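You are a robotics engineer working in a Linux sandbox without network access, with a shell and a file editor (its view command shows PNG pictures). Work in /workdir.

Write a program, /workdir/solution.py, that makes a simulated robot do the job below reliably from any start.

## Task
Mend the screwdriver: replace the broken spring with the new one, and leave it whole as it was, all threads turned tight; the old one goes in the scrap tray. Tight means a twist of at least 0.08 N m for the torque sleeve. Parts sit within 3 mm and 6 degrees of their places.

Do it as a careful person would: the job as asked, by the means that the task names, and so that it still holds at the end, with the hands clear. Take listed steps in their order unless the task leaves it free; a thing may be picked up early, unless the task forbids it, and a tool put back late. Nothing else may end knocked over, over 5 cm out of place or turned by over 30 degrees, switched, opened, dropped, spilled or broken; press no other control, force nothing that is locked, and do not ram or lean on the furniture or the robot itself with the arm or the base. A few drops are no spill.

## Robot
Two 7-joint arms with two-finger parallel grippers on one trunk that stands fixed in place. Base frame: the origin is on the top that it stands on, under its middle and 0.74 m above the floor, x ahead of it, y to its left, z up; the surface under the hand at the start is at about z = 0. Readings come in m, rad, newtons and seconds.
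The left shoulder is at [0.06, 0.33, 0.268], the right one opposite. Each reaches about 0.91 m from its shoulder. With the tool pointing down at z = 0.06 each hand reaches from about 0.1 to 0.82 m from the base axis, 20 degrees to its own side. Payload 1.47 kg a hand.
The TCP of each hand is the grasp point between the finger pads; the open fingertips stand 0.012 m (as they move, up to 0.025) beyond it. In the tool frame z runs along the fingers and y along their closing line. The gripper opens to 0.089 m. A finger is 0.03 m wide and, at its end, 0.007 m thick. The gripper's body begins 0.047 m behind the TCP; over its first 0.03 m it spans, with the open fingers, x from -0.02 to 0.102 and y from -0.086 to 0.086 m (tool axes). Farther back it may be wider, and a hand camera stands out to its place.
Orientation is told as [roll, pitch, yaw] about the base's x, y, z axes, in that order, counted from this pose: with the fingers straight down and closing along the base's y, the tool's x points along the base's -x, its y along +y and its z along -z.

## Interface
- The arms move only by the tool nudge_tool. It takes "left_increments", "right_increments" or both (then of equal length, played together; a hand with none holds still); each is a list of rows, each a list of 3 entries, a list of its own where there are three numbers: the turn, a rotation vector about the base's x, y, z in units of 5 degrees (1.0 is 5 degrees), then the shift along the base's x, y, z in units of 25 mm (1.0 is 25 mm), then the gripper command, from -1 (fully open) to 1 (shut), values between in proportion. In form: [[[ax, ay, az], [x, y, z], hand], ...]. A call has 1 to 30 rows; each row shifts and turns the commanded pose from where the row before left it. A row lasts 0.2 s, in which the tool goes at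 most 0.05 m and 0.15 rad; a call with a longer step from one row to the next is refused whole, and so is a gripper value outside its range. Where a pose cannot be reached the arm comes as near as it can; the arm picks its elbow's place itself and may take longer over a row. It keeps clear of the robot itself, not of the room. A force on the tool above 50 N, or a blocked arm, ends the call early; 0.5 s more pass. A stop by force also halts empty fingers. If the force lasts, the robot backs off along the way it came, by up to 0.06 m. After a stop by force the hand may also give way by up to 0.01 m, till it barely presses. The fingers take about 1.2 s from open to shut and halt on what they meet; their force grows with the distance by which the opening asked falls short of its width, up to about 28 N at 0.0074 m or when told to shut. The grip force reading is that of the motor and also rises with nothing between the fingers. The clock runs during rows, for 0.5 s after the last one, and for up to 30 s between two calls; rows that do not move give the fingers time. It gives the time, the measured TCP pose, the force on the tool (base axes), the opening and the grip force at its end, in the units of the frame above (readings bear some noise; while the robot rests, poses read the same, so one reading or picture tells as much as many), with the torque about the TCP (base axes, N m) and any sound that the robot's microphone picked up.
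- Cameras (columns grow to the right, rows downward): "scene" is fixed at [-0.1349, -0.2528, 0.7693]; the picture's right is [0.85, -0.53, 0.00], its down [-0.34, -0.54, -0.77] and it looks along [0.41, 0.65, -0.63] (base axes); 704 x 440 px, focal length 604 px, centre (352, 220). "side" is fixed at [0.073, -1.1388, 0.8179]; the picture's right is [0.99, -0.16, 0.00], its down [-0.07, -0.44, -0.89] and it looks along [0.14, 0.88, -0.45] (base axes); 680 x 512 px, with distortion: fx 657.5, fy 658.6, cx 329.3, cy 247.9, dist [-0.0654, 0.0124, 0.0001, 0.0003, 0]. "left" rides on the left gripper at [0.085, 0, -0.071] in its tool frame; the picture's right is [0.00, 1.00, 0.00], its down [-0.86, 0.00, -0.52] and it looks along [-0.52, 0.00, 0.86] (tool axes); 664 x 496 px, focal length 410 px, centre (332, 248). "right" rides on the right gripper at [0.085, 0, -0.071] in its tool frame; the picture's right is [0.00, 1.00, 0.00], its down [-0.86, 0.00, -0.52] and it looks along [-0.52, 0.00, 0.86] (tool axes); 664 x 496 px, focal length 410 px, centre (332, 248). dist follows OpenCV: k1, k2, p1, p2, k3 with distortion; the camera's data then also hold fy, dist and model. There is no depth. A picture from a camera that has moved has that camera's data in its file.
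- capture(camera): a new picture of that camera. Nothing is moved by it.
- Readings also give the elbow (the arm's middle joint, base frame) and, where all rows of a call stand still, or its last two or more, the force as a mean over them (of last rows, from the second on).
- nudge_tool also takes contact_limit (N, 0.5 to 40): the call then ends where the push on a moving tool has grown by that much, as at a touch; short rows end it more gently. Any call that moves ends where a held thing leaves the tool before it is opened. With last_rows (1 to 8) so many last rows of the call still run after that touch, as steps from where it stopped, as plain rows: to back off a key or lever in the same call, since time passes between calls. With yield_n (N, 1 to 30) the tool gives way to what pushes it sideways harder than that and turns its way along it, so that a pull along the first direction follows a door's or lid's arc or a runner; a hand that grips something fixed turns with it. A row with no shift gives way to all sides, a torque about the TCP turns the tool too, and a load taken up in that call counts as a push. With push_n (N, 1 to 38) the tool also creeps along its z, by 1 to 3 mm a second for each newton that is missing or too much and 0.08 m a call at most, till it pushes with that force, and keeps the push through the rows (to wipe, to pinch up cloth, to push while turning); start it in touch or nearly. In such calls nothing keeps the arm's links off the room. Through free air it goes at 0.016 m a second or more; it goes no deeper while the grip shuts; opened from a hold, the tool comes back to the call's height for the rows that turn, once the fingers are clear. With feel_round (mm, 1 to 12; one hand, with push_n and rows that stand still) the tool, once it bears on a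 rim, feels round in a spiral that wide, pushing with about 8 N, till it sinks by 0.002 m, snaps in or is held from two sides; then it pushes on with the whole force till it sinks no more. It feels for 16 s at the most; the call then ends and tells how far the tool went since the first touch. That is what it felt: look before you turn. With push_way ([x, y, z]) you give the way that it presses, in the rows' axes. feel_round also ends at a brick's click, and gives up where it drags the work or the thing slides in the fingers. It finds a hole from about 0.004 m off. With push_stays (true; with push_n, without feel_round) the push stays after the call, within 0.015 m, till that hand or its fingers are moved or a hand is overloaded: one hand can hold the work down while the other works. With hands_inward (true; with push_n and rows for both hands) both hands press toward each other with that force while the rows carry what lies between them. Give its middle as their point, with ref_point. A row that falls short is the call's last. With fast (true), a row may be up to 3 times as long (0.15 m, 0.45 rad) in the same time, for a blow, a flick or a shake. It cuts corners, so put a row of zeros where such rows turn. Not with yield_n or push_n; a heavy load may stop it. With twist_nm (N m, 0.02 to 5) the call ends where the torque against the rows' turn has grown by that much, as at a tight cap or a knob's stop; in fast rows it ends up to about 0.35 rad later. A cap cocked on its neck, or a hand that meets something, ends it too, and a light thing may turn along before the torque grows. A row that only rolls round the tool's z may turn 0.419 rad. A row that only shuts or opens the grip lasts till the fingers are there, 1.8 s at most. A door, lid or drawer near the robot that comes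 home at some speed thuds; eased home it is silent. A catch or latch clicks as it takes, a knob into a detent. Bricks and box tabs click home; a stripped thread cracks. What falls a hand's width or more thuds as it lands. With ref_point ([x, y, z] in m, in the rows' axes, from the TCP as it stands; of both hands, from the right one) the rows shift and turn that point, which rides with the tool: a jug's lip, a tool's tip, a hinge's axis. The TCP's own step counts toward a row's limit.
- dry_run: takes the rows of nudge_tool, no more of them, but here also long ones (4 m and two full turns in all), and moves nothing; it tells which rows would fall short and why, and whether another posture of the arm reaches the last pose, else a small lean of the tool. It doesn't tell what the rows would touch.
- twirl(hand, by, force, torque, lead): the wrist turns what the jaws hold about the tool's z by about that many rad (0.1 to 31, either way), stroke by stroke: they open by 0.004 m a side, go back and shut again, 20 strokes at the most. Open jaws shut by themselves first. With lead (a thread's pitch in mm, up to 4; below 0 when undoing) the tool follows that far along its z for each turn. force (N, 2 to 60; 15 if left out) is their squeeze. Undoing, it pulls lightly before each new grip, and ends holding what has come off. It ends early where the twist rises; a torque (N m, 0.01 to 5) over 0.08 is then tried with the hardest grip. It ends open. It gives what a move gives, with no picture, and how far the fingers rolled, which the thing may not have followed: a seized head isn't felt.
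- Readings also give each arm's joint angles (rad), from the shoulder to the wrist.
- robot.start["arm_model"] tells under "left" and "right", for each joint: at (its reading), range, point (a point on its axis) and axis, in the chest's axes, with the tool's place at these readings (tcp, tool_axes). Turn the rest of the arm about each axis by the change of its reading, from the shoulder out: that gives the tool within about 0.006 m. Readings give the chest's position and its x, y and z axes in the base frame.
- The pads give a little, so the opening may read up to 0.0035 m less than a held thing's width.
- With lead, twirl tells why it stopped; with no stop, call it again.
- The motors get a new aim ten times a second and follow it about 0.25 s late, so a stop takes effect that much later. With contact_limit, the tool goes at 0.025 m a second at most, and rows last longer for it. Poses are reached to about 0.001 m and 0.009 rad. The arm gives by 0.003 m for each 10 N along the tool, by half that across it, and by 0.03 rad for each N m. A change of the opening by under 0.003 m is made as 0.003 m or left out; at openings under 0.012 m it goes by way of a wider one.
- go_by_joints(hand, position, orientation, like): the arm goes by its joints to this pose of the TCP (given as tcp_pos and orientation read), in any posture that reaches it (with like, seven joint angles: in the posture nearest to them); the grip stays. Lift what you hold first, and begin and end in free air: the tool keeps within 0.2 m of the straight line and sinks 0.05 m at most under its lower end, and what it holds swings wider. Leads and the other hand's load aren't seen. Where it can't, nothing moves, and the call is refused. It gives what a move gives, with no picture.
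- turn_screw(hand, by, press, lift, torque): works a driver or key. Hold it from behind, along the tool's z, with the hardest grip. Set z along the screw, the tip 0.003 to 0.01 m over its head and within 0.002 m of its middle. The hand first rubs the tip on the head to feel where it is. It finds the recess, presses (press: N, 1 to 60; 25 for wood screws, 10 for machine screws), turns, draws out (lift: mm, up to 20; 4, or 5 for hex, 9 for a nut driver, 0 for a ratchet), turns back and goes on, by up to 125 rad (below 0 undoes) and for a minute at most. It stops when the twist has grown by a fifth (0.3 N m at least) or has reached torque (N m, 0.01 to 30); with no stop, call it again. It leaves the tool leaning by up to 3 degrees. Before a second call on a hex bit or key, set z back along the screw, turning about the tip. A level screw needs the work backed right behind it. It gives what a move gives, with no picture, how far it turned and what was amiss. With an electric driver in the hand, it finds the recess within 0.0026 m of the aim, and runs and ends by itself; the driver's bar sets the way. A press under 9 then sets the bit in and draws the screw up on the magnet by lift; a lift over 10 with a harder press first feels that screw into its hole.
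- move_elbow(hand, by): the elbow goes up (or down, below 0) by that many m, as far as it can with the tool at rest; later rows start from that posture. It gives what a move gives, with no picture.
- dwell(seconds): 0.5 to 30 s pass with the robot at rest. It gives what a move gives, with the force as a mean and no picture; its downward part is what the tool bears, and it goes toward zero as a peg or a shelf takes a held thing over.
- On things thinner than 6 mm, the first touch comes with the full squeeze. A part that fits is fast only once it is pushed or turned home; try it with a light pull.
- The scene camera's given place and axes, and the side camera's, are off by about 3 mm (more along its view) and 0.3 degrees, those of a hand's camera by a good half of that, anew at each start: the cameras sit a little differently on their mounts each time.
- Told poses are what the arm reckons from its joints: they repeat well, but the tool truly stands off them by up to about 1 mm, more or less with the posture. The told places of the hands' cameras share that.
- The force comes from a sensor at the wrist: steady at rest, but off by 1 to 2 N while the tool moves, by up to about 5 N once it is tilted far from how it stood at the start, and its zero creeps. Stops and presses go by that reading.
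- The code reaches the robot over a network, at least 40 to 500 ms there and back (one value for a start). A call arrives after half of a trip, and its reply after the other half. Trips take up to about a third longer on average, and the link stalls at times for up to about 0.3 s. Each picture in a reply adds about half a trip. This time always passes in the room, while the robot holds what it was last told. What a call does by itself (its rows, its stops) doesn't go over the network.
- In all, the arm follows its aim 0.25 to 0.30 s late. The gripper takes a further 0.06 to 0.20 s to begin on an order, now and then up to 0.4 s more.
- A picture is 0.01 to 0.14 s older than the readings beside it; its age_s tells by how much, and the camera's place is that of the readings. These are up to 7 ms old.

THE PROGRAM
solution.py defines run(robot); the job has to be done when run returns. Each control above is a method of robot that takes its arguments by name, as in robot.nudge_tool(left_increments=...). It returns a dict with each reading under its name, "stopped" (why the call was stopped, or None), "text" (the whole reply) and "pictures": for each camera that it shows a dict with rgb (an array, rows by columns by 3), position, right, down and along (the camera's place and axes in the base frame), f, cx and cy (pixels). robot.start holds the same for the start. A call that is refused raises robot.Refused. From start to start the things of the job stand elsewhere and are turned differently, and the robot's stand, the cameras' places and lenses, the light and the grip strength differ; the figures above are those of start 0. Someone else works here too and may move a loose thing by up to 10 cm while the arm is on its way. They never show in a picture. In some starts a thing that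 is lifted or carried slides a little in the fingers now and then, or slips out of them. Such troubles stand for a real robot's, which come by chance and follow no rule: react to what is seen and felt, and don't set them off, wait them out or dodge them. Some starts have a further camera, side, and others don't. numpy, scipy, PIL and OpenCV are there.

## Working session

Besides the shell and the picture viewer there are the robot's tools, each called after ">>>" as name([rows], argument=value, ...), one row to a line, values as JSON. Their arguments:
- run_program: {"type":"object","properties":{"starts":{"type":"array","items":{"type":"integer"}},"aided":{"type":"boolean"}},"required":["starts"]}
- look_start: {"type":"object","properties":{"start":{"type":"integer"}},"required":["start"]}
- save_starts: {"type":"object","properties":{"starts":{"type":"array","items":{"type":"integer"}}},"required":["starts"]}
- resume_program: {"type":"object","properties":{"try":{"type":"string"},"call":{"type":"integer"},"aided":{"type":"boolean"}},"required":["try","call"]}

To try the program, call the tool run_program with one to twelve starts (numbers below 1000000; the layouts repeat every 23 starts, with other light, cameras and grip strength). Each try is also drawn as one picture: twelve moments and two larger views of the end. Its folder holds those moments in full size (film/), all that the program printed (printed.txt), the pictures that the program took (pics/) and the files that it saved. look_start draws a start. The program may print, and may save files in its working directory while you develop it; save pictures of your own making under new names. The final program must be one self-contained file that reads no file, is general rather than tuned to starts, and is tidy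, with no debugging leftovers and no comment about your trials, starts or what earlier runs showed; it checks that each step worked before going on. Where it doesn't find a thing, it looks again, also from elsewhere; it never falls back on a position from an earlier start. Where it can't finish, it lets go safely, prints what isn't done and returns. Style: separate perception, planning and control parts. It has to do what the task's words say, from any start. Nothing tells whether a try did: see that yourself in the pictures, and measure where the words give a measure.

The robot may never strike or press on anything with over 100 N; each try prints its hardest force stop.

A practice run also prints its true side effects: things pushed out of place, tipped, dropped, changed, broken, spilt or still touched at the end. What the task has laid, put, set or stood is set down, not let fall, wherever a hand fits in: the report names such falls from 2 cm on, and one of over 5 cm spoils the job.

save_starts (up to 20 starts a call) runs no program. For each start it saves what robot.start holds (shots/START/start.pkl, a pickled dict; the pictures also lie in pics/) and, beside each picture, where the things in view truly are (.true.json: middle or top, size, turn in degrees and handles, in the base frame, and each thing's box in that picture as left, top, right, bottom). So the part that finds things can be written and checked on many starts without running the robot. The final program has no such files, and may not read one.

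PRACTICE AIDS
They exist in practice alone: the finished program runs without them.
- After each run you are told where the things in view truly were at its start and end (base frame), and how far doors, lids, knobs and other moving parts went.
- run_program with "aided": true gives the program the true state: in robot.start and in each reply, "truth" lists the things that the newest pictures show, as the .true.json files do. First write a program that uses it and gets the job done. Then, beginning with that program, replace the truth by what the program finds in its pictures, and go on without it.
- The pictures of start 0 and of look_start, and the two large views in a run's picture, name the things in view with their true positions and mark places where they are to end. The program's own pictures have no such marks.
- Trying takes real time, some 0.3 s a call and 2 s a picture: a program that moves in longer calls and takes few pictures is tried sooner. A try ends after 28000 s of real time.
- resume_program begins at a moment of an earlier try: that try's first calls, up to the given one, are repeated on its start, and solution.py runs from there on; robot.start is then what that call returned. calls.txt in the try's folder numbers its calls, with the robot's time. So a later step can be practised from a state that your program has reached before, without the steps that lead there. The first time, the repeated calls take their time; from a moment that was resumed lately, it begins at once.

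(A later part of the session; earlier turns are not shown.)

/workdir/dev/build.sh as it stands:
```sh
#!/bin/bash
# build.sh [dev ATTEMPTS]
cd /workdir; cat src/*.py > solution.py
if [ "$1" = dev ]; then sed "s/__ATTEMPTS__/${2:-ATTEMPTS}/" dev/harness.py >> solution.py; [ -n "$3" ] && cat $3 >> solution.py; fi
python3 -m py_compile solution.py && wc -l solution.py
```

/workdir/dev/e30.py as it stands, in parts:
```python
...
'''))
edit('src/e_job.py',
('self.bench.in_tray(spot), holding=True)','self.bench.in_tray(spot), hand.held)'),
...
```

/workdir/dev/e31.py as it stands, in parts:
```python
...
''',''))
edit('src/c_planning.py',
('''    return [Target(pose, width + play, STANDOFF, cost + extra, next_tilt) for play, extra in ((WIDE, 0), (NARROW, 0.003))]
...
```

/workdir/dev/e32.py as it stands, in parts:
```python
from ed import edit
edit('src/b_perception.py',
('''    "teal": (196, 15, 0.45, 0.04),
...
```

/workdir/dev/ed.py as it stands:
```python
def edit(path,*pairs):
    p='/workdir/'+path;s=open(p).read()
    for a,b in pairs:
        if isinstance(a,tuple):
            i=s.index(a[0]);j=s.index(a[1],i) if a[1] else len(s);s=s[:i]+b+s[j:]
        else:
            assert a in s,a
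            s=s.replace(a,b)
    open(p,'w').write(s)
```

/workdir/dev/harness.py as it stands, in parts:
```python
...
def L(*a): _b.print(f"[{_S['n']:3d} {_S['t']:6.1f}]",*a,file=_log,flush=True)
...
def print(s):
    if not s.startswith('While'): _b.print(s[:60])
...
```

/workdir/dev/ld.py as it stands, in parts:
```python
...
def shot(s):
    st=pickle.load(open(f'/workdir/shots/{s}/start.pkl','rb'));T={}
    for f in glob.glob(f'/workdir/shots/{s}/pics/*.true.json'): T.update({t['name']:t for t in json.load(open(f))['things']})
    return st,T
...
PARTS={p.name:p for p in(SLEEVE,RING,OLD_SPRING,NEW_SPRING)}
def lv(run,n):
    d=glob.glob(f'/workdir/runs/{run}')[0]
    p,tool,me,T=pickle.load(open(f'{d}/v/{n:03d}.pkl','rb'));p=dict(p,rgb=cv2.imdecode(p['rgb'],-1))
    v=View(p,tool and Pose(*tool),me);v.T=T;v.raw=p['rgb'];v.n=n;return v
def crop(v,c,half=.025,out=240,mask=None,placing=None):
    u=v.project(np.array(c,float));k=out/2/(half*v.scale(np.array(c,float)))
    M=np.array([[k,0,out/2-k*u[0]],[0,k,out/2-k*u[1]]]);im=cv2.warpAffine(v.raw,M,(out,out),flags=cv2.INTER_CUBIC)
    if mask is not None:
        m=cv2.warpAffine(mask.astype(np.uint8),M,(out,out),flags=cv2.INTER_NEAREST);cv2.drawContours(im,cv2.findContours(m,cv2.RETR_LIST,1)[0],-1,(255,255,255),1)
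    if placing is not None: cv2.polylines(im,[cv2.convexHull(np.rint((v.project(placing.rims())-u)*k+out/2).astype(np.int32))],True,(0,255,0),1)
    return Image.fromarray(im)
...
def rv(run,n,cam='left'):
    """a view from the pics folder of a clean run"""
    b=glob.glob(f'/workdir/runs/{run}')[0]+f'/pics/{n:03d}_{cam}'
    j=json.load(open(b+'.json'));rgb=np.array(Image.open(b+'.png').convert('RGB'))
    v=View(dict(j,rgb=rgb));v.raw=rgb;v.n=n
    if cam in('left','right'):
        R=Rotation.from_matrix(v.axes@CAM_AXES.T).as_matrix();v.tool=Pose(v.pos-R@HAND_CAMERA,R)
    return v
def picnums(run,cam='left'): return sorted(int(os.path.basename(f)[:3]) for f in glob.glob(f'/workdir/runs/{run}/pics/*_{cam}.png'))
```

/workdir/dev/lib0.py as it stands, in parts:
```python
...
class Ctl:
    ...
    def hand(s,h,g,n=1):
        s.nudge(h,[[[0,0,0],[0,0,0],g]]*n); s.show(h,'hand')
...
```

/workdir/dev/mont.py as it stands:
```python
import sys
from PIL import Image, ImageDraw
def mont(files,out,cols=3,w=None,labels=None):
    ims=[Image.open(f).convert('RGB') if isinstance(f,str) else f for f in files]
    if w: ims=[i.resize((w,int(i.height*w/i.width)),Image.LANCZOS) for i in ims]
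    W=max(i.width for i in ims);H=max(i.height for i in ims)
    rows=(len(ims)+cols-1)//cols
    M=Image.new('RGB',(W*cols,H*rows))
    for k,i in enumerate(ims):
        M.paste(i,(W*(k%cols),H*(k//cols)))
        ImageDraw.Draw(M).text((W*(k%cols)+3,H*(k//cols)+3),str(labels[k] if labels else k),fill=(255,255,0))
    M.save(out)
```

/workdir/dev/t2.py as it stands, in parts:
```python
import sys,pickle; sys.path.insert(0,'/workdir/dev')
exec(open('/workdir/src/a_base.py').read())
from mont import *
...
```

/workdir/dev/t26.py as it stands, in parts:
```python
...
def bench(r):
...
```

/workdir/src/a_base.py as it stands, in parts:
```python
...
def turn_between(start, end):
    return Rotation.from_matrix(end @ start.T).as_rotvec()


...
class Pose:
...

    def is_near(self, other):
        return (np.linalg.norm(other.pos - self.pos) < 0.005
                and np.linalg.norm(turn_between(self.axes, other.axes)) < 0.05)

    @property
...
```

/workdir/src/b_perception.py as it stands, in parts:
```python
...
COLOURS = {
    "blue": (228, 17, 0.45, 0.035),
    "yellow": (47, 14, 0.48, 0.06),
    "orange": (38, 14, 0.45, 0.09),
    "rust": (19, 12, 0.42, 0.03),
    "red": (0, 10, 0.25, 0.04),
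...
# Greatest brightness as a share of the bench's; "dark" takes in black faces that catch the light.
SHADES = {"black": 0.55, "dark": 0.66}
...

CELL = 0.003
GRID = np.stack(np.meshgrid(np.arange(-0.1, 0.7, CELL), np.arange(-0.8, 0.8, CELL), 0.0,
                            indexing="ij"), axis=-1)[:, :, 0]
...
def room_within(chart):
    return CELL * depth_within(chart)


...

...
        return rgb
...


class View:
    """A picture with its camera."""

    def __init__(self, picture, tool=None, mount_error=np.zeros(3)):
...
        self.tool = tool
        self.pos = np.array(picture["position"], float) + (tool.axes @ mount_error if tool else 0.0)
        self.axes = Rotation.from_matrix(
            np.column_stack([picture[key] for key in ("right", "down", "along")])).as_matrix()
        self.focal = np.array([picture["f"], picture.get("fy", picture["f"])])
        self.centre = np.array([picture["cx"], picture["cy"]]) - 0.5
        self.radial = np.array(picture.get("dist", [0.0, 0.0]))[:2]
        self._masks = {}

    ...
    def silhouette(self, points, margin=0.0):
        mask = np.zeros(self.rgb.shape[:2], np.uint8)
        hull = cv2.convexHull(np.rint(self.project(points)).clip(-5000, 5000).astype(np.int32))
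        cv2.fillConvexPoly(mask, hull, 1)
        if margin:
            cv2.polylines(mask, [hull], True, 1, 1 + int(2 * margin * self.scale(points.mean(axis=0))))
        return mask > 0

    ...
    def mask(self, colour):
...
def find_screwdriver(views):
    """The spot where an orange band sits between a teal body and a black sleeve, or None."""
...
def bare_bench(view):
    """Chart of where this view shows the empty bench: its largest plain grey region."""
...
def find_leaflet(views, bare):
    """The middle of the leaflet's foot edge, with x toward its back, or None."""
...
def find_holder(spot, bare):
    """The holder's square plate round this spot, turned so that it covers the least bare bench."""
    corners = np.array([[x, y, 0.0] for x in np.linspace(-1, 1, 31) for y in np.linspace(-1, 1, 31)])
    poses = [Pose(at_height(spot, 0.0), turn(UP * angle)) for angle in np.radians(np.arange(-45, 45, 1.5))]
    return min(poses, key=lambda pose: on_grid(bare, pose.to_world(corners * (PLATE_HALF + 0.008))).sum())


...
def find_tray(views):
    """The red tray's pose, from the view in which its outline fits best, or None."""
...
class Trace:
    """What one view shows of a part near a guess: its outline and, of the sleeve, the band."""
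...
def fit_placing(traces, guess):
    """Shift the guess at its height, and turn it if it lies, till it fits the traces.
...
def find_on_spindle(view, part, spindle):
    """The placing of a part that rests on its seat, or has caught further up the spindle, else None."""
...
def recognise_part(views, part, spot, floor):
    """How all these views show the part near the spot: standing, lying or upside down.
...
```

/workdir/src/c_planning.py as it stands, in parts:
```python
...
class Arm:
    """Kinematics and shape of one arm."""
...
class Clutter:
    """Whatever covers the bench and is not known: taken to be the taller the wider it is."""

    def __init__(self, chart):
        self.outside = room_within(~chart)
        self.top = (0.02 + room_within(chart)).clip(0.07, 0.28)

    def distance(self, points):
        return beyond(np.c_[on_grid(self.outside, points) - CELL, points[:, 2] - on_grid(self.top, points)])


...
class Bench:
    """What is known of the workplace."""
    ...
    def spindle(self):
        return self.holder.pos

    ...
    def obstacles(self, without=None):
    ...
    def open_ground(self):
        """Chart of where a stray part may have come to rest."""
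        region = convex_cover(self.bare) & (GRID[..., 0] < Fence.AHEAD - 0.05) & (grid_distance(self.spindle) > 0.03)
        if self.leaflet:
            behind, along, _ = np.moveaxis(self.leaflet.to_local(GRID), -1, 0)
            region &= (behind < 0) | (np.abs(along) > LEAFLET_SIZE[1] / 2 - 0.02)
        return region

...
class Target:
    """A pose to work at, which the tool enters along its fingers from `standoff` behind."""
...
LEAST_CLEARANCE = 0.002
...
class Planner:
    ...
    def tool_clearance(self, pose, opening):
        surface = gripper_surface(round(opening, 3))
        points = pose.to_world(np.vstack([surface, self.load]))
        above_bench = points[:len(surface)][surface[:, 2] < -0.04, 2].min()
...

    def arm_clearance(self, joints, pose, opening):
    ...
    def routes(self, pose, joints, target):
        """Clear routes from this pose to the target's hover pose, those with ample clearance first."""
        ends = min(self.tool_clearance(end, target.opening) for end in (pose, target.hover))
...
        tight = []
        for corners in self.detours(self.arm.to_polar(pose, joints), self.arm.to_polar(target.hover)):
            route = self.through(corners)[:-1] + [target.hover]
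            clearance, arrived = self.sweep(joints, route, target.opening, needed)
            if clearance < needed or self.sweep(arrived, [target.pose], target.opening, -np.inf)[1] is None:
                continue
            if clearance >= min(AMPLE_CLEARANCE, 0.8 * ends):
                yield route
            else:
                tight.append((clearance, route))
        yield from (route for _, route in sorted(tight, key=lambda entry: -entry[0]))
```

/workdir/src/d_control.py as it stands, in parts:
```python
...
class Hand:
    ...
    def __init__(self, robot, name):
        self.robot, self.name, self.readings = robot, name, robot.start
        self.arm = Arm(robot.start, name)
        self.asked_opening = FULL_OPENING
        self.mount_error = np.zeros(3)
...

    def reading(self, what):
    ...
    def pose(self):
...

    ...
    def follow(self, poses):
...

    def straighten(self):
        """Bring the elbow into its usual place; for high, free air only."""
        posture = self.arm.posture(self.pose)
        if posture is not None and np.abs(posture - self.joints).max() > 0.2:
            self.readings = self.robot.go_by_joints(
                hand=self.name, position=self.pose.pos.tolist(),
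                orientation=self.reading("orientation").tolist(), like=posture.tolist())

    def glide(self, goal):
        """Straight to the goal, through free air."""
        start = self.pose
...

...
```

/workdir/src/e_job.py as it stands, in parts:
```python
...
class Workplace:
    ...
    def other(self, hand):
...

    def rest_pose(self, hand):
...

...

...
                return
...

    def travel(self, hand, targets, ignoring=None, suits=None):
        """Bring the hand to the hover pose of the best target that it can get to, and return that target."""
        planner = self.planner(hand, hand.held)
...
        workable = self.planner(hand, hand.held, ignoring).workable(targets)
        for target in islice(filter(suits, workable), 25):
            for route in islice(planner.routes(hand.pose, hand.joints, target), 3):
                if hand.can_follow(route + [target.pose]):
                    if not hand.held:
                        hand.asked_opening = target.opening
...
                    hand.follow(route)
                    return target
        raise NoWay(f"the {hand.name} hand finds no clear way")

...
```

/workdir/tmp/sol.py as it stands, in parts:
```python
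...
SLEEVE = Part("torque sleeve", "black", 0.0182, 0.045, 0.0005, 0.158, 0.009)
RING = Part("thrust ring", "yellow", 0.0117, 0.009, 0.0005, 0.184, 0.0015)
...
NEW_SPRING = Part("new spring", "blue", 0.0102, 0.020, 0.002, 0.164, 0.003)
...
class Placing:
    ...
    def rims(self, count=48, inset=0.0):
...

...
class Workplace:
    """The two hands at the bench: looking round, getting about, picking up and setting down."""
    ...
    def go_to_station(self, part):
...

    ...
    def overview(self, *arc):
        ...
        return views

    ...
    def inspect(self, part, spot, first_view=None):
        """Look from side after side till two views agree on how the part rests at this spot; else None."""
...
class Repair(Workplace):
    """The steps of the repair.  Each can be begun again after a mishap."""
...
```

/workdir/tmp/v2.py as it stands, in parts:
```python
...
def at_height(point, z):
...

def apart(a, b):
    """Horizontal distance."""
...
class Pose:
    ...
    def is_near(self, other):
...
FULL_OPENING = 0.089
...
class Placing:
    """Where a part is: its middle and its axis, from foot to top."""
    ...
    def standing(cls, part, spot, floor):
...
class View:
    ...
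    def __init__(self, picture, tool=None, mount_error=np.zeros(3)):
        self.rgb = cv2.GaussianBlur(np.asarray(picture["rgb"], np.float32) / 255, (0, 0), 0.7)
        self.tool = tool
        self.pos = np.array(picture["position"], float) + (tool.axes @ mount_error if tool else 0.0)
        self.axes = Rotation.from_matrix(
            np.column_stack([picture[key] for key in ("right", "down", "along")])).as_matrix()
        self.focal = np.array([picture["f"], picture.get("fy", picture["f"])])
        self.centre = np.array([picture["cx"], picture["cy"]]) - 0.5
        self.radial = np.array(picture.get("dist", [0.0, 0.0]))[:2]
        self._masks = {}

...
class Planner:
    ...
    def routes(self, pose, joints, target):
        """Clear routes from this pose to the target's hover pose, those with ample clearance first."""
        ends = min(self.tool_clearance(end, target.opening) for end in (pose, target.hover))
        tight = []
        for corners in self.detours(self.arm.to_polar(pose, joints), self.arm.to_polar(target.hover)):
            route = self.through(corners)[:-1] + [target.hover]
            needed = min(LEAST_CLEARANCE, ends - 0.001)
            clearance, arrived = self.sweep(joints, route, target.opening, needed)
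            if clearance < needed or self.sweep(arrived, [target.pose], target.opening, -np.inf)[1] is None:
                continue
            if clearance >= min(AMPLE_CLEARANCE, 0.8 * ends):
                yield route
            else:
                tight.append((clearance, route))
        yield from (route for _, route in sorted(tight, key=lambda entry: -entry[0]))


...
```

```bash
cd /workdir/dev && cat > e33.py <<'E'
from ed import edit
edit('src/b_perception.py',
('''SHADES = {"black": 0.55, "dark": 0.66}
''','''SHADES = {"black": 0.55, "dark": 0.66}
BENCH_TINT = np.array([0.965, 1.013, 1.022], np.float32)
'''),
('''class View:
    """A picture with its camera."""
''','''def white_balanced(rgb):
    """The picture without its colour cast, as judged by the darker greys, which are the bench."""
    pixels = rgb[::4, ::4].reshape(-1, 3)
    value = pixels.max(axis=1)
    grey = (pixels.min(axis=1) > 0.62 * value) & (value > 0.35 * np.percentile(value, 90))
    if grey.mean() < 0.03:
        return rgb
    greys = pixels[grey & (value <= np.percentile(value[grey], 60))]
    return rgb * (BENCH_TINT / np.median(greys / greys.mean(axis=1, keepdims=True), axis=0))


class View:
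    """A picture with its camera."""
'''),
('''        self.rgb = cv2.GaussianBlur(np.asarray(picture["rgb"], np.float32) / 255, (0, 0), 0.7)
''','''        self.rgb = white_balanced(cv2.GaussianBlur(np.asarray(picture["rgb"], np.float32) / 255, (0, 0), 0.7))
'''))
edit('src/c_planning.py',
('''        ends = min(self.tool_clearance(end, target.opening) for end in (pose, target.hover))
        tight = []
''','''        ends = min(self.tool_clearance(end, target.opening) for end in (pose, target.hover))
        needed = min(LEAST_CLEARANCE, min(ends, self.arm_clearance(joints, pose, target.opening)) - 0.001)
        tight = []
'''),
('''            needed = min(LEAST_CLEARANCE, ends - 0.001)
''',''))
edit('src/d_control.py',
('''        self.held = None    # a placing in the tool frame
''','''        self.held = None        # a placing in the tool frame
        self.ways_back = []     # the routes that it has come by, each from its end to its beginning
'''))
edit('src/e_job.py',
('''    def travel(self, hand, targets, ignoring=None, suits=None):
        """Bring the hand to the hover pose of the best target that it can get to, and return that target."""
        planner = self.planner(hand, hand.held)
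''','''    def leave_dead_end(self, hand, planner):
        """Take an empty hand back the way it came till it has a clear route to its rest."""
        rest = Target(self.rest_pose(hand), FULL_OPENING)
        while hand.ways_back and not hand.held and hand.pose.is_near(hand.ways_back[-1][0]):
            if any(planner.routes(hand.pose, hand.joints, rest)):
                return
            hand.follow(hand.ways_back.pop())

    def travel(self, hand, targets, ignoring=None, suits=None):
        """Bring the hand to the hover pose of the best target that it can get to, and return that target."""
        planner = self.planner(hand, hand.held)
        self.leave_dead_end(hand, planner)
'''),
('''                        hand.asked_opening = target.opening
                    hand.follow(route)
''','''                        hand.asked_opening = target.opening
                    hand.ways_back.append(route[::-1] + [hand.pose])
                    hand.follow(route)
'''))
E
python3 e33.py; cat > t31.py <<'E'
from ld import *
import v2 as old
from multiprocessing import Pool
def dbt(M,v,part,spot,foot):
    g=M.Placing.standing(getattr(M,part),spot,foot);t=M.Trace(v,g,.009)
    if not t: return (np.inf,np.inf)
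    p,d=M.fit_placing([t],g); return d/(.1*g.part.radius),apart(p.centre,spot)*1e3
def one(d):
    r=d.split('/')[-1]; s=int(r.split('start')[1]); y=.36 if s%23 in(10,12,21) else .31; out=[]
    for n in picnums(r):
        j=json.load(open(f'{d}/pics/{n:03d}_left.json')); z=j['position'][2]
        station=abs(z-.343)<.01 and apart(j['position'],(.2,y))<.1
        if not(station and n>30 or z<.175): continue
        v=rv(r,n)
        if abs(v.tool.tilt)>.03: continue
        o=old.View(dict(j,rgb=v.raw)); o.tool=old.Pose(v.tool.pos,v.tool.axes); sp=at_height(v.tool.pos,0)
        for part in('SLEEVE','RING','OLD_SPRING','NEW_SPRING'):
            foot=getattr(sol,part).seat if station else 0.
            if part=='OLD_SPRING' and not station: continue
            out.append((r,n,part,station,dbt(sol,v,part,sp,foot),dbt(old,o,part,sp,foot)))
    return out
if __name__=='__main__':
    ds=sorted(x for g in('017*','019*','021*','029*') for x in glob.glob('/workdir/runs/'+g))
    R=[x for o in Pool(2).map(one,ds) for x in o]
    for part in('SLEEVE','RING','OLD_SPRING','NEW_SPRING'):
        for station in(True,False):
            S=[x for x in R if x[2]==part and x[3]==station]
            ok=lambda a:a[0]<1 and a[1]<(4 if station else 9)
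            G=[x for x in S if ok(x[4]) or ok(x[5])]
            if not G: continue
            f=lambda k,i:np.round(np.percentile([min(x[k][i],99) for x in G if ok(x[k])],[50,95,100]),2)
            print(part,'spindle' if station else 'bench',len(G),'new doubt',f(4,0),'off',f(4,1),'| old',f(5,0),f(5,1))
            D=[(x[0][9:],x[1],np.round(x[4],1).tolist(),np.round(x[5],1).tolist()) for x in G if ok(x[4])!=ok(x[5])]
            if D: print('    differ',len(D),D[:10])
E
timeout 570 python3 t31.py
```

```text
SLEEVE spindle 95 new doubt [0.22 0.24 0.25] off [1.69 3.47 3.98] | old [0.22 0.25 0.28] [1.73 3.52 3.98]
SLEEVE bench 96 new doubt [0.23 0.36 0.43] off [1.63 3.5  7.88] | old [0.23 0.37 0.41] [1.62 3.51 7.64]
RING spindle 107 new doubt [0.3  0.47 0.6 ] off [1.6  3.37 3.92] | old [0.32 0.49 0.61] [1.65 3.41 3.92]
    differ 3 [('137', 346, [0.3, 3.1], [inf, inf]), ('776839', 232, [inf, inf], [0.3, 1.2]), ('5090', 235, [inf, inf], [0.5, 2.3])]
RING bench 101 new doubt [0.19 0.23 0.24] off [1.89 3.48 7.93] | old [0.19 0.24 0.3 ] [1.91 3.48 7.94]
OLD_SPRING spindle 143 new doubt [0.41 0.67 0.88] off [1.66 3.74 3.9 ] | old [0.4  0.72 0.87] [1.69 3.74 3.9 ]
    differ 1 [('130', 172, [1.3, 2.6], [0.8, 1.6])]
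NEW_SPRING spindle 181 new doubt [0.54 0.88 0.97] off [1.8  3.23 3.98] | old [0.52 0.87 0.95] [1.75 3.29 3.98]
    differ 27 [('115', 259, [0.7, 1.0], [inf, inf]), ('116', 258, [inf, inf], [0.9, 1.2]), ('121', 256, [0.8, 2.7], [inf, inf]), ('121', 267, [0.5, 2.0], [inf, inf]), ('127', 252, [0.7, 2.6], [inf, inf]), ('127', 263, [1.0, 2.8], [inf, inf]), ('129', 225, [1.0, 2.0], [inf, inf]), ('129', 236, [0.9, 2.0], [inf, inf]), ('134', 252, [0.4, 2.2], [inf, inf]), ('134', 263, [0.4, 1.2], [inf, inf])]
NEW_SPRING bench 53 new doubt [0.18 0.24 0.29] off [1.83 4.08 8.43] | old [0.18 0.3  0.33] [1.84 4.09 8.41]
```

```bash
cd /workdir/dev && cat > t32.py <<'E'
from ld import *
from multiprocessing import Pool
from t31 import dbt
BASE=dict(COLOURS)
VAR=[('sat',2,d) for d in(-.12,-.08,-.04,0,.04,.08,.12)]+[('hue',0,d) for d in(-6,-3,3,6)]
def one(d):
    r=d.split('/')[-1]; s=int(r.split('start')[1]); y=.36 if s%23 in(10,12,21) else .31; out=[]
    for n in picnums(r):
        j=json.load(open(f'{d}/pics/{n:03d}_left.json')); z=j['position'][2]
        if not(abs(z-.343)<.01 and apart(j['position'],(.2,y))<.1 and n>30): continue
        COLOURS.update(BASE); v=rv(r,n); sp=at_height(v.tool.pos,0)
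        if abs(v.tool.tilt)>.03: continue
        def share(c,p): m=v.silhouette(p.rims()); return (v.mask(c)&m).sum()/m.sum()
        if v.mask('black')[340:400,290:374].mean()>.2: continue
        if share('dark',Placing.standing(SLEEVE,sp,.158))>.6: continue
        part='RING' if share('yellow',Placing.standing(RING,sp,.184))>.3 else 'NEW_SPRING' if share('blue',Placing.standing(NEW_SPRING,sp,.164))>.1 else 'OLD_SPRING' if share('rust',Placing.standing(NEW_SPRING,sp,.164))>.1 else None
        if not part: continue
        c=getattr(sol,part).colour; res=[]
        for _,i,dl in VAR:
            x=list(BASE[c]);x[i]+=dl;COLOURS[c]=tuple(x);v._masks={}
            res.append(dbt(sol,v,part,sp,getattr(sol,part).seat)[0])
        out.append((r,n,part,res))
    return out
if __name__=='__main__':
    ds=sorted(x for g in('017*','019*','021*','029*') for x in glob.glob('/workdir/runs/'+g))
    R=[x for o in Pool(2).map(one,ds) for x in o]; pickle.dump(R,open('/workdir/tmp/rel.pkl','wb'))
    print([(a,c) for a,b,c in VAR])
    for part in('RING','OLD_SPRING','NEW_SPRING'):
        A=np.array([x[3] for x in R if x[2]==part]).clip(0,9)
        print(part,len(A),'\n fails',(A>=1).sum(0),'\n p50',np.median(A,0).round(2),'\n p95',np.percentile(A,95,0).round(2))
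        print('  worst',sorted([(round(x[3][3],2),x[0][9:],x[1]) for x in R if x[2]==part])[-4:])
E
timeout 570 python3 t32.py
```

```text
[('sat', -0.12), ('sat', -0.08), ('sat', -0.04), ('sat', 0), ('sat', 0.04), ('sat', 0.08), ('sat', 0.12), ('hue', -6), ('hue', -3), ('hue', 3), ('hue', 6)]
RING 102 
 fails [0 0 0 0 0 1 4 0 0 0 0] 
 p50 [0.31 0.3  0.3  0.3  0.32 0.38 0.54 0.29 0.3  0.32 0.32] 
 p95 [0.43 0.42 0.48 0.48 0.5  0.68 0.91 0.44 0.45 0.44 0.45]
  worst [(0.51, '778820', 357), (0.51, '883388', 239), (0.54, '2312', 171), (0.6, '778820', 265)]
OLD_SPRING 98 
 fails [0 0 0 0 0 0 1 0 0 0 0] 
 p50 [0.38 0.37 0.37 0.39 0.41 0.45 0.5  0.37 0.39 0.39 0.39] 
 p95 [0.59 0.57 0.6  0.62 0.67 0.71 0.77 0.62 0.62 0.62 0.62]
  worst [(0.68, '136', 172), (0.68, '136', 173), (0.68, '834820', 190), (0.71, '834820', 191)]
NEW_SPRING 106 
 fails [ 0  0  0  2  0  7 54  2  2  2  2] 
 p50 [0.39 0.42 0.43 0.45 0.5  0.58 1.01 0.45 0.45 0.45 0.44] 
 p95 [0.78 0.74 0.7  0.82 0.77 1.08 9.   0.82 0.82 0.82 0.8 ]
  worst [(0.88, '834820', 231), (0.89, '776839', 201), (1.01, '776839', 212), (1.01, '883388', 230)]
```

```bash
cd /workdir/dev && python3 - <<'E'
from ed import edit
edit('src/b_perception.py',('"blue": (228, 17, 0.45, 0.035)','"blue": (228, 17, 0.38, 0.035)'),('"yellow": (47, 14, 0.48, 0.06)','"yellow": (47, 14, 0.45, 0.06)'))
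E
cat > t33.py <<'E'
from ld import *
import v2 as old
from multiprocessing import Pool
def ol(d,n):
    p,tool,me,T=pickle.load(open(f'{d}/v/{n:03d}.pkl','rb'));p=dict(p,rgb=cv2.imdecode(p['rgb'],-1)); return old.View(p,tool and old.Pose(*tool),me)
OP={p.name:p for p in(old.SLEEVE,old.RING,old.OLD_SPRING,old.NEW_SPRING)}
def one(d):
    r=d.split('/')[-1];out=[]
    for kind,ns,name,rest,res in pickle.load(open(d+'/percep.pkl','rb')):
        if kind!='recognise' or len(ns)>1: continue
        v=lv(r,ns[0]);t=v.T.get(name)
        def ev(p,D): return (round(D,2),round(1e3*apart(p.centre,t['centre']),1) if p and t else None,bool(p and t and p.lying!=(45<t.get('tilt',0)<135)))
        out.append((r,ns[0],name,ev(*recognise_part([v],PARTS[name],*rest)),ev(*old.recognise_part([ol(d,ns[0])],OP[name],*rest))))
    return out
if __name__=='__main__':
    ds=sorted(x for g in('014*','015*','016*') for x in glob.glob('/workdir/runs/'+g) if os.path.exists(x+'/percep.pkl'))
    R=[x for o in Pool(2).map(one,ds) for x in o]
    for name in PARTS:
        S=[x for x in R if x[2]==name]
        for k,l in((3,'new'),(4,'old')):
            G=[x[k] for x in S if x[k][0]<1]
            print(name,l,len(S),'clear',len(G),'false',sum(g[1] is None or g[1]>8 for g in G),'wrong pose',sum(g[2] for g in G),'err',np.percentile([g[1] for g in G if g[1]],[50,95]))
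        print('  ',[(x[0],x[1],x[3][:2],x[4][:2]) for x in S if (x[3][0]<1)!=(x[4][0]<1)])
    v=rv('019_start130',172);w=rv('029_start5012',207)
    print(find_on_spindle(w,NEW_SPRING,at_height(w.tool.pos,0)))
    mont([crop(v,(.2,.31,.18),.035,330,v.mask('rust')),crop(w,(.2,.36,.18),.035,330,w.mask('blue')),Image.fromarray((w.rgb.clip(0,1)*255).astype(np.uint8)).resize((330,330))],'/workdir/tmp/m.png',3)
E
timeout 570 python3 t33.py
```

```text
torque sleeve new 57 clear 35 false 4 wrong pose 0 err [1.7  7.32]
torque sleeve old 57 clear 36 false 5 wrong pose 0 err [ 1.7   14.275]
   [('016_start35', 348, (inf, None), (0.12, 415.5))]
thrust ring new 30 clear 30 false 2 wrong pose 0 err [1.3   2.495]
thrust ring old 30 clear 30 false 2 wrong pose 0 err [1.35 2.53]
   []
broken spring new 44 clear 13 false 7 wrong pose 0 err [0.5  2.45]
broken spring old 44 clear 7 false 1 wrong pose 0 err [0.55 2.45]
   [('016_start29', 235, (0.74, None), (7.22, None)), ('016_start29', 238, (0.88, None), (inf, None)), ('016_start29', 281, (0.67, None), (inf, None)), ('016_start29', 326, (0.58, None), (inf, None)), ('016_start29', 333, (0.87, None), (2.19, None)), ('016_start29', 369, (0.44, None), (14.51, None))]
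new spring new 160 clear 52 false 2 wrong pose 1 err [1.4   2.455]
new spring old 160 clear 52 false 2 wrong pose 3 err [1.35 2.51]
   []
Placing(part=Part(name='new spring', colour='blue', radius=0.0102, height=0.02, rounding=0.002, seat=0.164, bare=0.003), centre=array([0.201, 0.362, 0.174]), axis=array([0., 0., 1.]))
```

View /workdir/tmp/m.png

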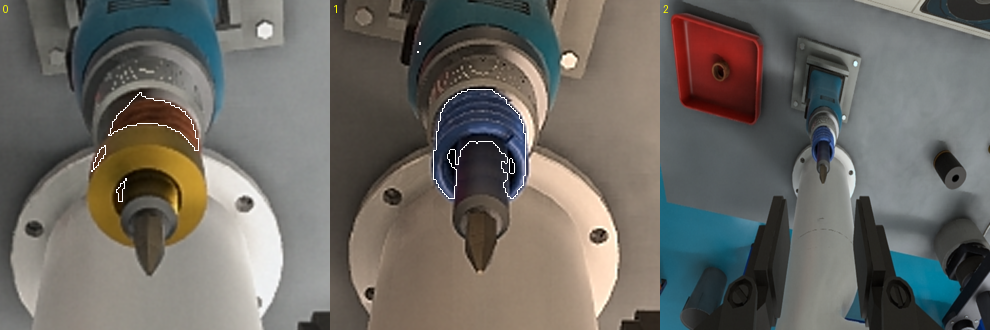

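```bash
cd /workdir/dev && python3 - <<'E'
from ld import *
for kind,ns,name,rest,res in pickle.load(open('/workdir/runs/016_start29/percep.pkl','rb')):
    if kind=='recognise' and ns in([235],[238],[281],[326],[333],[369]): p,D=recognise_part([lv('016_start29',ns[0])],PARTS[name],*rest); print(ns,p.centre,p.axis)
E
cat > deadend.py <<'E'

# ---------------- dev: visit awkward spots ----------------
_ld=Workplace.leave_dead_end
def _leave(s,h,p):
    n=len(h.ways_back); t=_t.process_time(); _ld(s,h,p); _S['ldt']=_S.get('ldt',0)+_t.process_time()-t
    if len(h.ways_back)<n: L('>> BACKED OUT',n-len(h.ways_back)); _S['bo']=_S.get('bo',0)+1
Workplace.leave_dead_end=_leave
def _steps(s):
    def tour():
        s.overview(0.34, (-1.3, -0.6, 0.3, 1.2, 1.9))
        dy=s.bench.spindle[1]-.36
        for x,y in((.476,-.10),(.45,-.25),(.5,.55),(.3,-.4),(-.03,.45),(.5,.02)):
            s.inspect(NEW_SPRING,np.array([x,y+dy,0.]))
        s.go_to_station(SLEEVE); _b.print('backed out',_S.get('bo',0),'cpu',round(_S['ldt']))
    return [("find",s.prepare,True),("tour",tour,True)]
Repair.steps=_steps
E
cd .. && bash dev/build.sh dev 1 dev/deadend.py
```

```text
[235] [0.157 0.494 0.014] [ 0.952 -0.306  0.   ]
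[238] [0.163 0.491 0.014] [ 0.938 -0.347  0.   ]
[281] [0.16  0.493 0.014] [0.641 0.768 0.   ]
[326] [0.162 0.492 0.014] [0.636 0.771 0.   ]
[333] [0.158 0.492 0.014] [0.478 0.879 0.   ]
[369] [0.16  0.492 0.014] [-0.826  0.564  0.   ]
1887 solution.py
```

>>> run_program(starts=[5012,5090], aided=true)

```text
start 5012: the program ran to its end; ended at 125 s after 59 calls; force stops 1, the hardest at 50 N; side effects: none; picture: runs/030_start5012/film.png
truly, at the start (base frame, m): new spring middle [0.22, 0.175, 0.01], turned -88.0 degrees; torque sleeve middle [0.2, 0.36, 0.174], turned -90.0 degrees; scrap tray top [0.18, 0.52, 0.004], turned -90.0 degrees; purple and green fan jig middle [0.349, -0.063, 0.031], turned -90.0 degrees
truly, at the end (base frame, m): new spring middle [0.22, 0.175, 0.01], turned -88.0 degrees; torque sleeve middle [0.2, 0.36, 0.174], turned -90.0 degrees; scrap tray top [0.18, 0.52, 0.004], turned -90.0 degrees; ageing supply middle [0.33, -0.285, 0.038], turned -90.0 degrees; purple and green fan jig middle [0.349, -0.063, 0.031], turned -90.0 degrees; channel chart middle [0.55, -0.284, 0.133], turned -92.0 degrees; scrap tray middle [0.18, 0.52, 0.015], turned -90.0 degrees; wide red plug middle [0.202, -0.194, 0.005], turned -90.0 degrees; narrow white plug middle [0.201, -0.107, 0.005], turned -90.0 degrees
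Not done: tour.

start 5090: the program ran to its end; ended at 111 s after 55 calls; force stops 0; side effects: ag chart is still touched; picture: runs/030_start5090/film.png
truly, at the start (base frame, m): new spring middle [0.195, 0.153, 0.01], turned 42.0 degrees; torque sleeve middle [0.2, 0.31, 0.174], turned -90.0 degrees; scrap tray top [0.18, 0.47, 0.004], turned -90.0 degrees; clutch leaflet middle [0.459, 0.207, 0.133], turned -84.0 degrees; scrap tray middle [0.18, 0.47, 0.015], turned -90.0 degrees
truly, at the end (base frame, m): new spring middle [0.195, 0.153, 0.01], turned 42.0 degrees; torque sleeve middle [0.2, 0.31, 0.174], turned -90.0 degrees; scrap tray top [0.18, 0.47, 0.004], turned -90.0 degrees; purple and green fan jig middle [0.349, -0.113, 0.031], turned -90.0 degrees; channel chart middle [0.557, -0.343, 0.133], turned -90.0 degrees; ageing supply middle [0.33, -0.335, 0.038], turned -90.0 degrees; narrow white plug middle [0.201, -0.157, 0.005], turned -90.0 degrees; wide white plug middle [0.202, -0.109, 0.005], turned -90.0 degrees; wide red plug middle [0.202, -0.244, 0.005], turned -90.0 degrees; clutch leaflet middle [0.459, 0.207, 0.133], turned -84.0 degrees; white charging lead middle [0.079, -0.132, 0.002]; pink and blue fan jig middle [0.349, -0.557, 0.031], turned -90.0 degrees
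Not done: tour; stand clear.
```

```bash
cd /workdir && dev/lg 030_start5012 48 60 150 | grep -v capture | tail -16; echo; dev/lg 030_start5090 48 60 150 | grep -v capture| tail -14; cd dev; cat > t34.py <<'E'
from ld import *
def rebuild(run,upto):
    d=glob.glob('/workdir/runs/'+run)[0]; s=int(d.split('start')[-1]); st,_=shot(s%23); arms=[Arm(st,n) for n in('left','right')]
    V=[lv(run,int(os.path.basename(f)[:3])) for f in sorted(glob.glob(d+'/v/*.pkl')) if int(os.path.basename(f)[:3])<=upto]
    V=[v for v in V if v.tool and v.tool.pos[2]>.37]
    b=Bench([a.shoulder for a in arms])
    for v in V: b.bare|=bare_bench(v)
    b.leaflet=find_leaflet(V[:3],b.bare);b.tray=find_tray(V[:3]);b.holder=find_holder(find_screwdriver(V[:3]),b.bare)
    return b,arms,V
def draw(b,ground=None):
    c=b.obstacles()[-1]; im=np.zeros(b.bare.shape+(3,),np.uint8); im[b.bare]=150
    m=c.outside==0; im[m,0]=(c.top[m]/.28*255).astype(np.uint8)
    cv2.drawContours(im,cv2.findContours(b.open_ground().astype(np.uint8),cv2.RETR_LIST,1)[0],-1,(0,255,0),1)
    dy=b.spindle[1]-.31;P=lambda x,y:(int((y+dy+.8)/CELL),int((x+.1)/CELL))
    cv2.rectangle(im,P(.445,-.545),P(.638,-.125),(0,200,255),1)
    return Image.fromarray(im[::-1,::-1]).resize((800,400))
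if __name__=='__main__':
    ims=[]
    for r in('030_start5012','030_start5090'):
        ims+=[draw(rebuild(r,14)[0]),draw(rebuild(r,60)[0])]
    mont(ims,'/workdir/tmp/m.png',2)
E
python3 t34.py
```

```text
[ 49 93.5] l 30 (287.1,253.2,379.4) s-.34 t-.00 F [.1,.4,-.1] Mz .0 g .07 q [-.5,-.9,.4,2.2,.3,1.8,-.5] 
[ 50 99.8] l 27 (472.8,-95.3,169.5) s-.81 t0.35 F [.0,.1,.2] Mz .0 g .07 q [-1.2,-.7,1.9,2.0,.9,.8,-.6] 
[ 50 99.8] travel -> polar [.59,-.8,.17,.0,.35]
[ 51 99.8] recognise_part -> new spring None doubt [] D=inf
[ 51 99.8] looks_vacant -> False
[ 53 105.7] l 16 (471.4,-112.9,108.6) s-1.85 t0.00 F [-1.9,-.2,2.9] Mz -.02 g .0703 q [-1.6,-.8,2.2,1.6,.7,1.1,-1.4] STOP row 16 (left hand): the forc
[ 53 105.7] !! MISHAP in travel the left arm was held up on its way
[ 53 105.7] >> persist [stand clear]
[ 53 105.7] >> tidy_hands []
[ 55 113.9] l 30 (273.0,219.3,378.7) s-1.36 t-.00 F [.3,.2,.2] Mz .0 g .0888 q [-.3,-.9,.4,2.2,.3,1.8,-1.4] [(stops so far,1,the hardest at 50 N)]
[ 56 120.7] l 30 (54.0,570.6,378.8) s1.60 t-.01 F [.2,.3,.0] Mz -.01 g .0888 q [-1.5,-.8,-.0,2.2,-.0,1.7,.0] [(stops so far,1,the hardest at 50 N)]
[ 57 123.0] l 7 (50.2,690.5,378.7) s1.60 t-.01 F [.1,.2,.1] Mz .0 g .0888 q [-1.5,-.4,-.0,2.0,-.0,1.5,.0] [(stops so far,1,the hardest at 50 N)]
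[ 57 123.0] travel -> polar [.36,1.6,.38,-.0,.0]
[ 59 124.9] l 1 (50.1,689.8,380.5) s1.59 t0.00 F [.3,.4,.1] Mz -.01 g .0888 q [-1.5,-.4,-.0,2.0,-.0,1.5,.0] [(stops so far,1,the hardest at 50 N)]
[ 59 124.9] travel -> polar [.36,1.6,.38,-.0,.0]

[ 50 84.3] l 30 (254.6,190.4,380.1) s-.63 t0.00 F [-.1,-.1,.3] Mz -.01 g .0699 q [-.4,-1.0,.5,2.2,.4,1.8,-.6] 
[ 51 89.8] l 24 (429.1,-96.2,151.9) s-.86 t0.78 F [.7,.9,.6] Mz -.11 g .0699 q [-.9,-.8,1.7,2.3,2.0,.5,-1.4] 
[ 51 89.8] travel -> polar [.56,-.86,.15,.0,.79]
[ 52 89.8] recognise_part -> new spring None doubt [] D=inf
[ 52 89.8] looks_vacant -> False
[ 54 107.6] l 30 (326.3,33.4,260.8) s0.01 t0.00 F [.0,-.2,-.1] Mz .0 g .0699 q [-.7,-.9,1.1,2.2,.8,1.5,.2] 
[ 55 111.0] l 14 (477.5,-139.5,109.2) s1.24 t0.00 F [-15.5,6.2,14.4] Mz .14 g .0691 q [-1.5,-1.2,1.7,1.4,1.2,1.4,1.5] 
[ 55 111.0] !! MISHAP in travel the left arm was held up on its way
[ 55 111.0] >> persist [stand clear]
[ 55 111.0] >> tidy_hands []
[ 55 111.0] !! MISHAP in travel the left hand finds no clear way
[ 55 111.0] >> persist [stand clear]
[ 55 111.0] >> tidy_hands []
[ 55 111.0] !! MISHAP in travel the left hand finds no clear way
```

View /workdir/tmp/m.png

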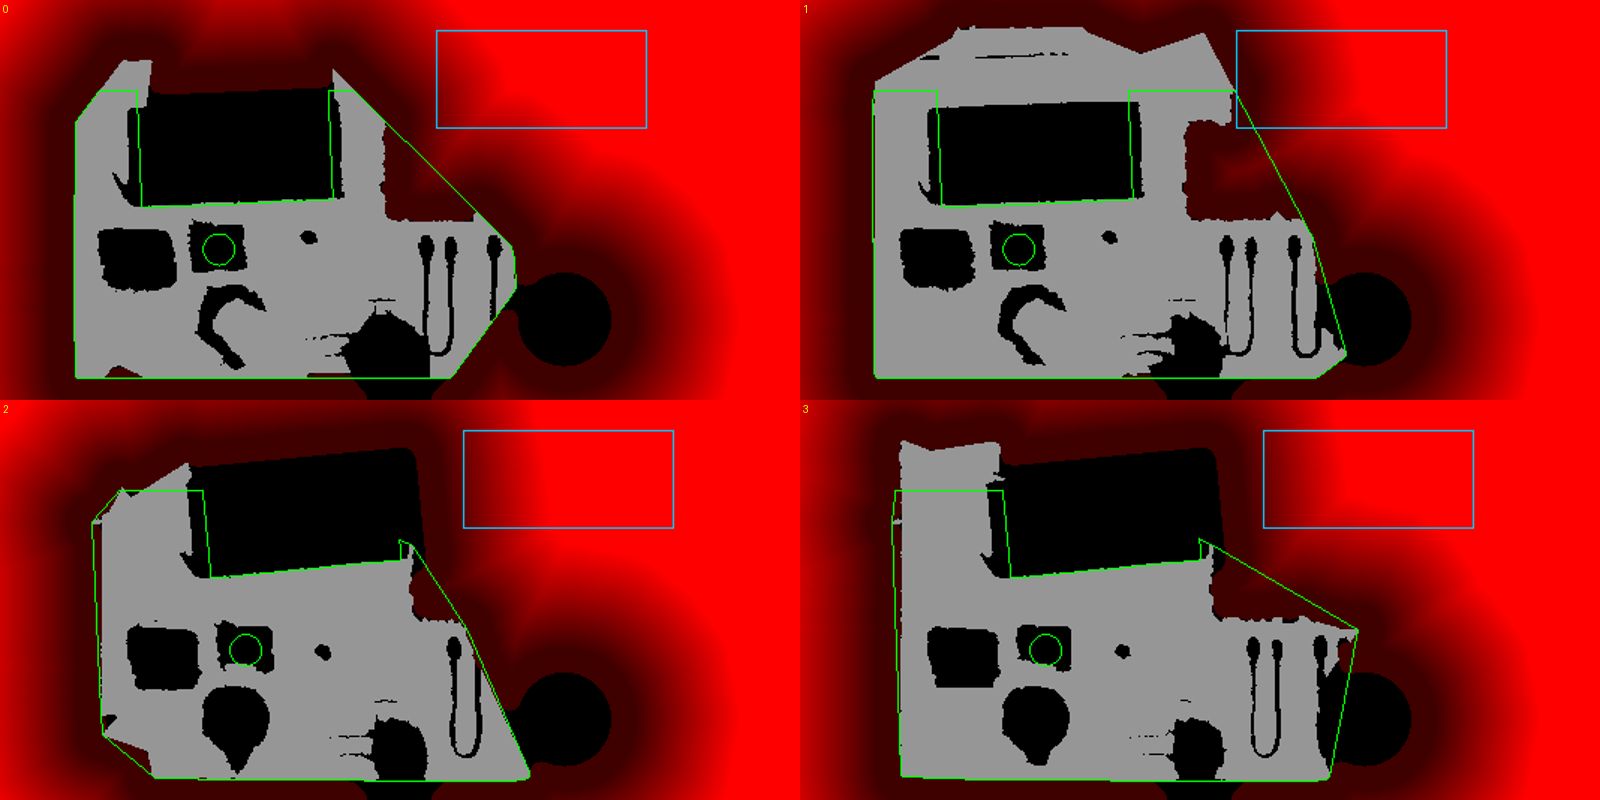

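```bash
cd /workdir/dev && cat > e34.py <<'E'
from ed import edit
edit('src/a_base.py',
('''    def is_near(self, other):
        return (np.linalg.norm(other.pos - self.pos) < 0.005
                and np.linalg.norm(turn_between(self.axes, other.axes)) < 0.05)
''','''    def distance_to(self, other):
        """The shift between the poses or, if that is more, the arc of their turn at a hand's breadth."""
        return max(np.linalg.norm(other.pos - self.pos), 0.1 * np.linalg.norm(turn_between(self.axes, other.axes)))

    def is_near(self, other):
        return self.distance_to(other) < 0.005
'''))
edit('src/c_planning.py',
('''    """Whatever covers the bench and is not known: taken to be the taller the wider it is."""

    def __init__(self, chart):
        self.outside = room_within(~chart)
        self.top = (0.02 + room_within(chart)).clip(0.07, 0.28)
''','''    """Whatever covers the bench and is not known: taken to be the taller the wider it is, and tall at the back."""
    LOW, TALL, BACK = 0.07, 0.28, 0.43

    def __init__(self, chart):
        self.outside = room_within(~chart)
        self.top = (0.02 + room_within(chart)).clip(self.LOW, self.TALL)
        self.top[GRID[..., 0] > self.BACK] = self.TALL
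'''))
edit('src/d_control.py',
('''        self.ways_back = []     # the routes that it has come by, each from its end to its beginning
''','''        self.way_back = []      # its last route, from the end to the beginning
'''),
('''    def straighten(self):''','''    def take_route(self, route):
        self.way_back = route[::-1] + [self.pose]
        self.follow(route)

    def go_back(self):
        """Back along the last route, from wherever on it the hand has got to."""
        way, self.way_back = self.way_back, []
        here = np.argmin([self.pose.distance_to(pose) for pose in way])
        self.glide(way[here])
        self.follow(way[here:])

    def straighten(self):'''))
edit('src/e_job.py',
('''        """Take an empty hand back the way it came till it has a clear route to its rest."""
        rest = Target(self.rest_pose(hand), FULL_OPENING)
        while hand.ways_back and not hand.held and hand.pose.is_near(hand.ways_back[-1][0]):
            if any(planner.routes(hand.pose, hand.joints, rest)):
                return
            hand.follow(hand.ways_back.pop())
''','''        """Take an empty hand back the way it came if it has no clear route to its rest."""
        rest = Target(self.rest_pose(hand), FULL_OPENING)
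        if hand.way_back and not hand.held and not any(planner.routes(hand.pose, hand.joints, rest)):
            hand.go_back()
'''),
('''                    hand.ways_back.append(route[::-1] + [hand.pose])
                    hand.follow(route)
''','''                    hand.take_route(route)
'''))
E
python3 e34.py; sed -i 's/ways_back/way_back/g' deadend.py; cd .. && bash dev/build.sh && python3 dev/tidy.py && bash dev/build.sh dev 1 dev/deadend.py
```

```text
1805 solution.py
once: ['run', '__bool__']
undefined: set()
long: []
trailing: []
blank runs: []
1900 solution.py
```

>>> run_program(starts=[5012,5090,125], aided=true)

```text
start 5012: the program ran to its end; ended at 267 s after 88 calls; force stops 0; side effects: none; picture: runs/031_start5012/film.png
truly, at the start (base frame, m): new spring middle [0.22, 0.175, 0.01], turned -88.0 degrees; torque sleeve middle [0.2, 0.36, 0.174], turned -90.0 degrees; scrap tray top [0.18, 0.52, 0.004], turned -90.0 degrees; purple and green fan jig middle [0.349, -0.063, 0.031], turned -90.0 degrees
truly, at the end (base frame, m): new spring middle [0.22, 0.175, 0.01], turned -88.0 degrees; torque sleeve middle [0.2, 0.36, 0.174], turned -90.0 degrees; scrap tray top [0.18, 0.52, 0.004], turned -90.0 degrees; ageing supply middle [0.33, -0.285, 0.038], turned -90.0 degrees; channel chart middle [0.541, -0.285, 0.133], turned -90.0 degrees; purple and green fan jig middle [0.349, -0.063, 0.031], turned -90.0 degrees; scrap tray middle [0.18, 0.52, 0.015], turned -90.0 degrees; wide red plug middle [0.202, -0.194, 0.005], turned -90.0 degrees; narrow white plug middle [0.201, -0.107, 0.005], turned -90.0 degrees
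backed out 0 cpu 8
The screwdriver is mended.

start 5090: the program ran to its end; ended at 234 s after 83 calls; force stops 0; side effects: none; picture: runs/031_start5090/film.png
truly, at the start (base frame, m): new spring middle [0.195, 0.153, 0.01], turned 42.0 degrees; torque sleeve middle [0.2, 0.31, 0.174], turned -90.0 degrees; scrap tray top [0.18, 0.47, 0.004], turned -90.0 degrees; clutch leaflet middle [0.459, 0.207, 0.133], turned -84.0 degrees; scrap tray middle [0.18, 0.47, 0.015], turned -90.0 degrees
truly, at the end (base frame, m): new spring middle [0.195, 0.153, 0.01], turned 42.0 degrees; torque sleeve middle [0.2, 0.31, 0.174], turned -90.0 degrees; scrap tray top [0.18, 0.47, 0.004], turned -90.0 degrees; purple and green fan jig middle [0.349, -0.113, 0.031], turned -90.0 degrees; ageing supply middle [0.33, -0.335, 0.038], turned -90.0 degrees; channel chart middle [0.541, -0.335, 0.133], turned -90.0 degrees; narrow white plug middle [0.201, -0.157, 0.005], turned -90.0 degrees; wide red plug middle [0.202, -0.244, 0.005], turned -90.0 degrees; wide white plug middle [0.202, -0.109, 0.005], turned -90.0 degrees
backed out 0 cpu 8
The screwdriver is mended.

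start 125: the program ran to its end; ended at 252 s after 90 calls; force stops 0; side effects: none; picture: runs/031_start125/film.png
truly, at the start (base frame, m): new spring middle [0.239, 0.262, 0.01], turned 84.0 degrees; torque sleeve middle [0.2, 0.36, 0.174], turned -90.0 degrees; scrap tray top [0.18, 0.52, 0.004], turned -90.0 degrees; purple and green fan jig middle [0.349, -0.063, 0.031], turned -90.0 degrees; clutch leaflet middle [0.4, 0.27, 0.133], turned -96.0 degrees; channel chart middle [0.541, -0.285, 0.133], turned -90.0 degrees; wide white plug middle [0.202, -0.059, 0.005], turned -90.0 degrees
truly, at the end (base frame, m): new spring middle [0.239, 0.262, 0.01], turned 84.0 degrees; torque sleeve middle [0.2, 0.36, 0.174], turned -90.0 degrees; scrap tray top [0.18, 0.52, 0.004], turned -90.0 degrees; ageing supply middle [0.33, -0.285, 0.038], turned -90.0 degrees; channel chart middle [0.541, -0.285, 0.133], turned -90.0 degrees; purple and green fan jig middle [0.349, -0.063, 0.031], turned -90.0 degrees; scrap tray middle [0.18, 0.52, 0.015], turned -90.0 degrees; wide red plug middle [0.202, -0.194, 0.005], turned -90.0 degrees; narrow white plug middle [0.201, -0.107, 0.005], turned -90.0 degrees
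backed out 0 cpu 8
The screwdriver is mended.
```

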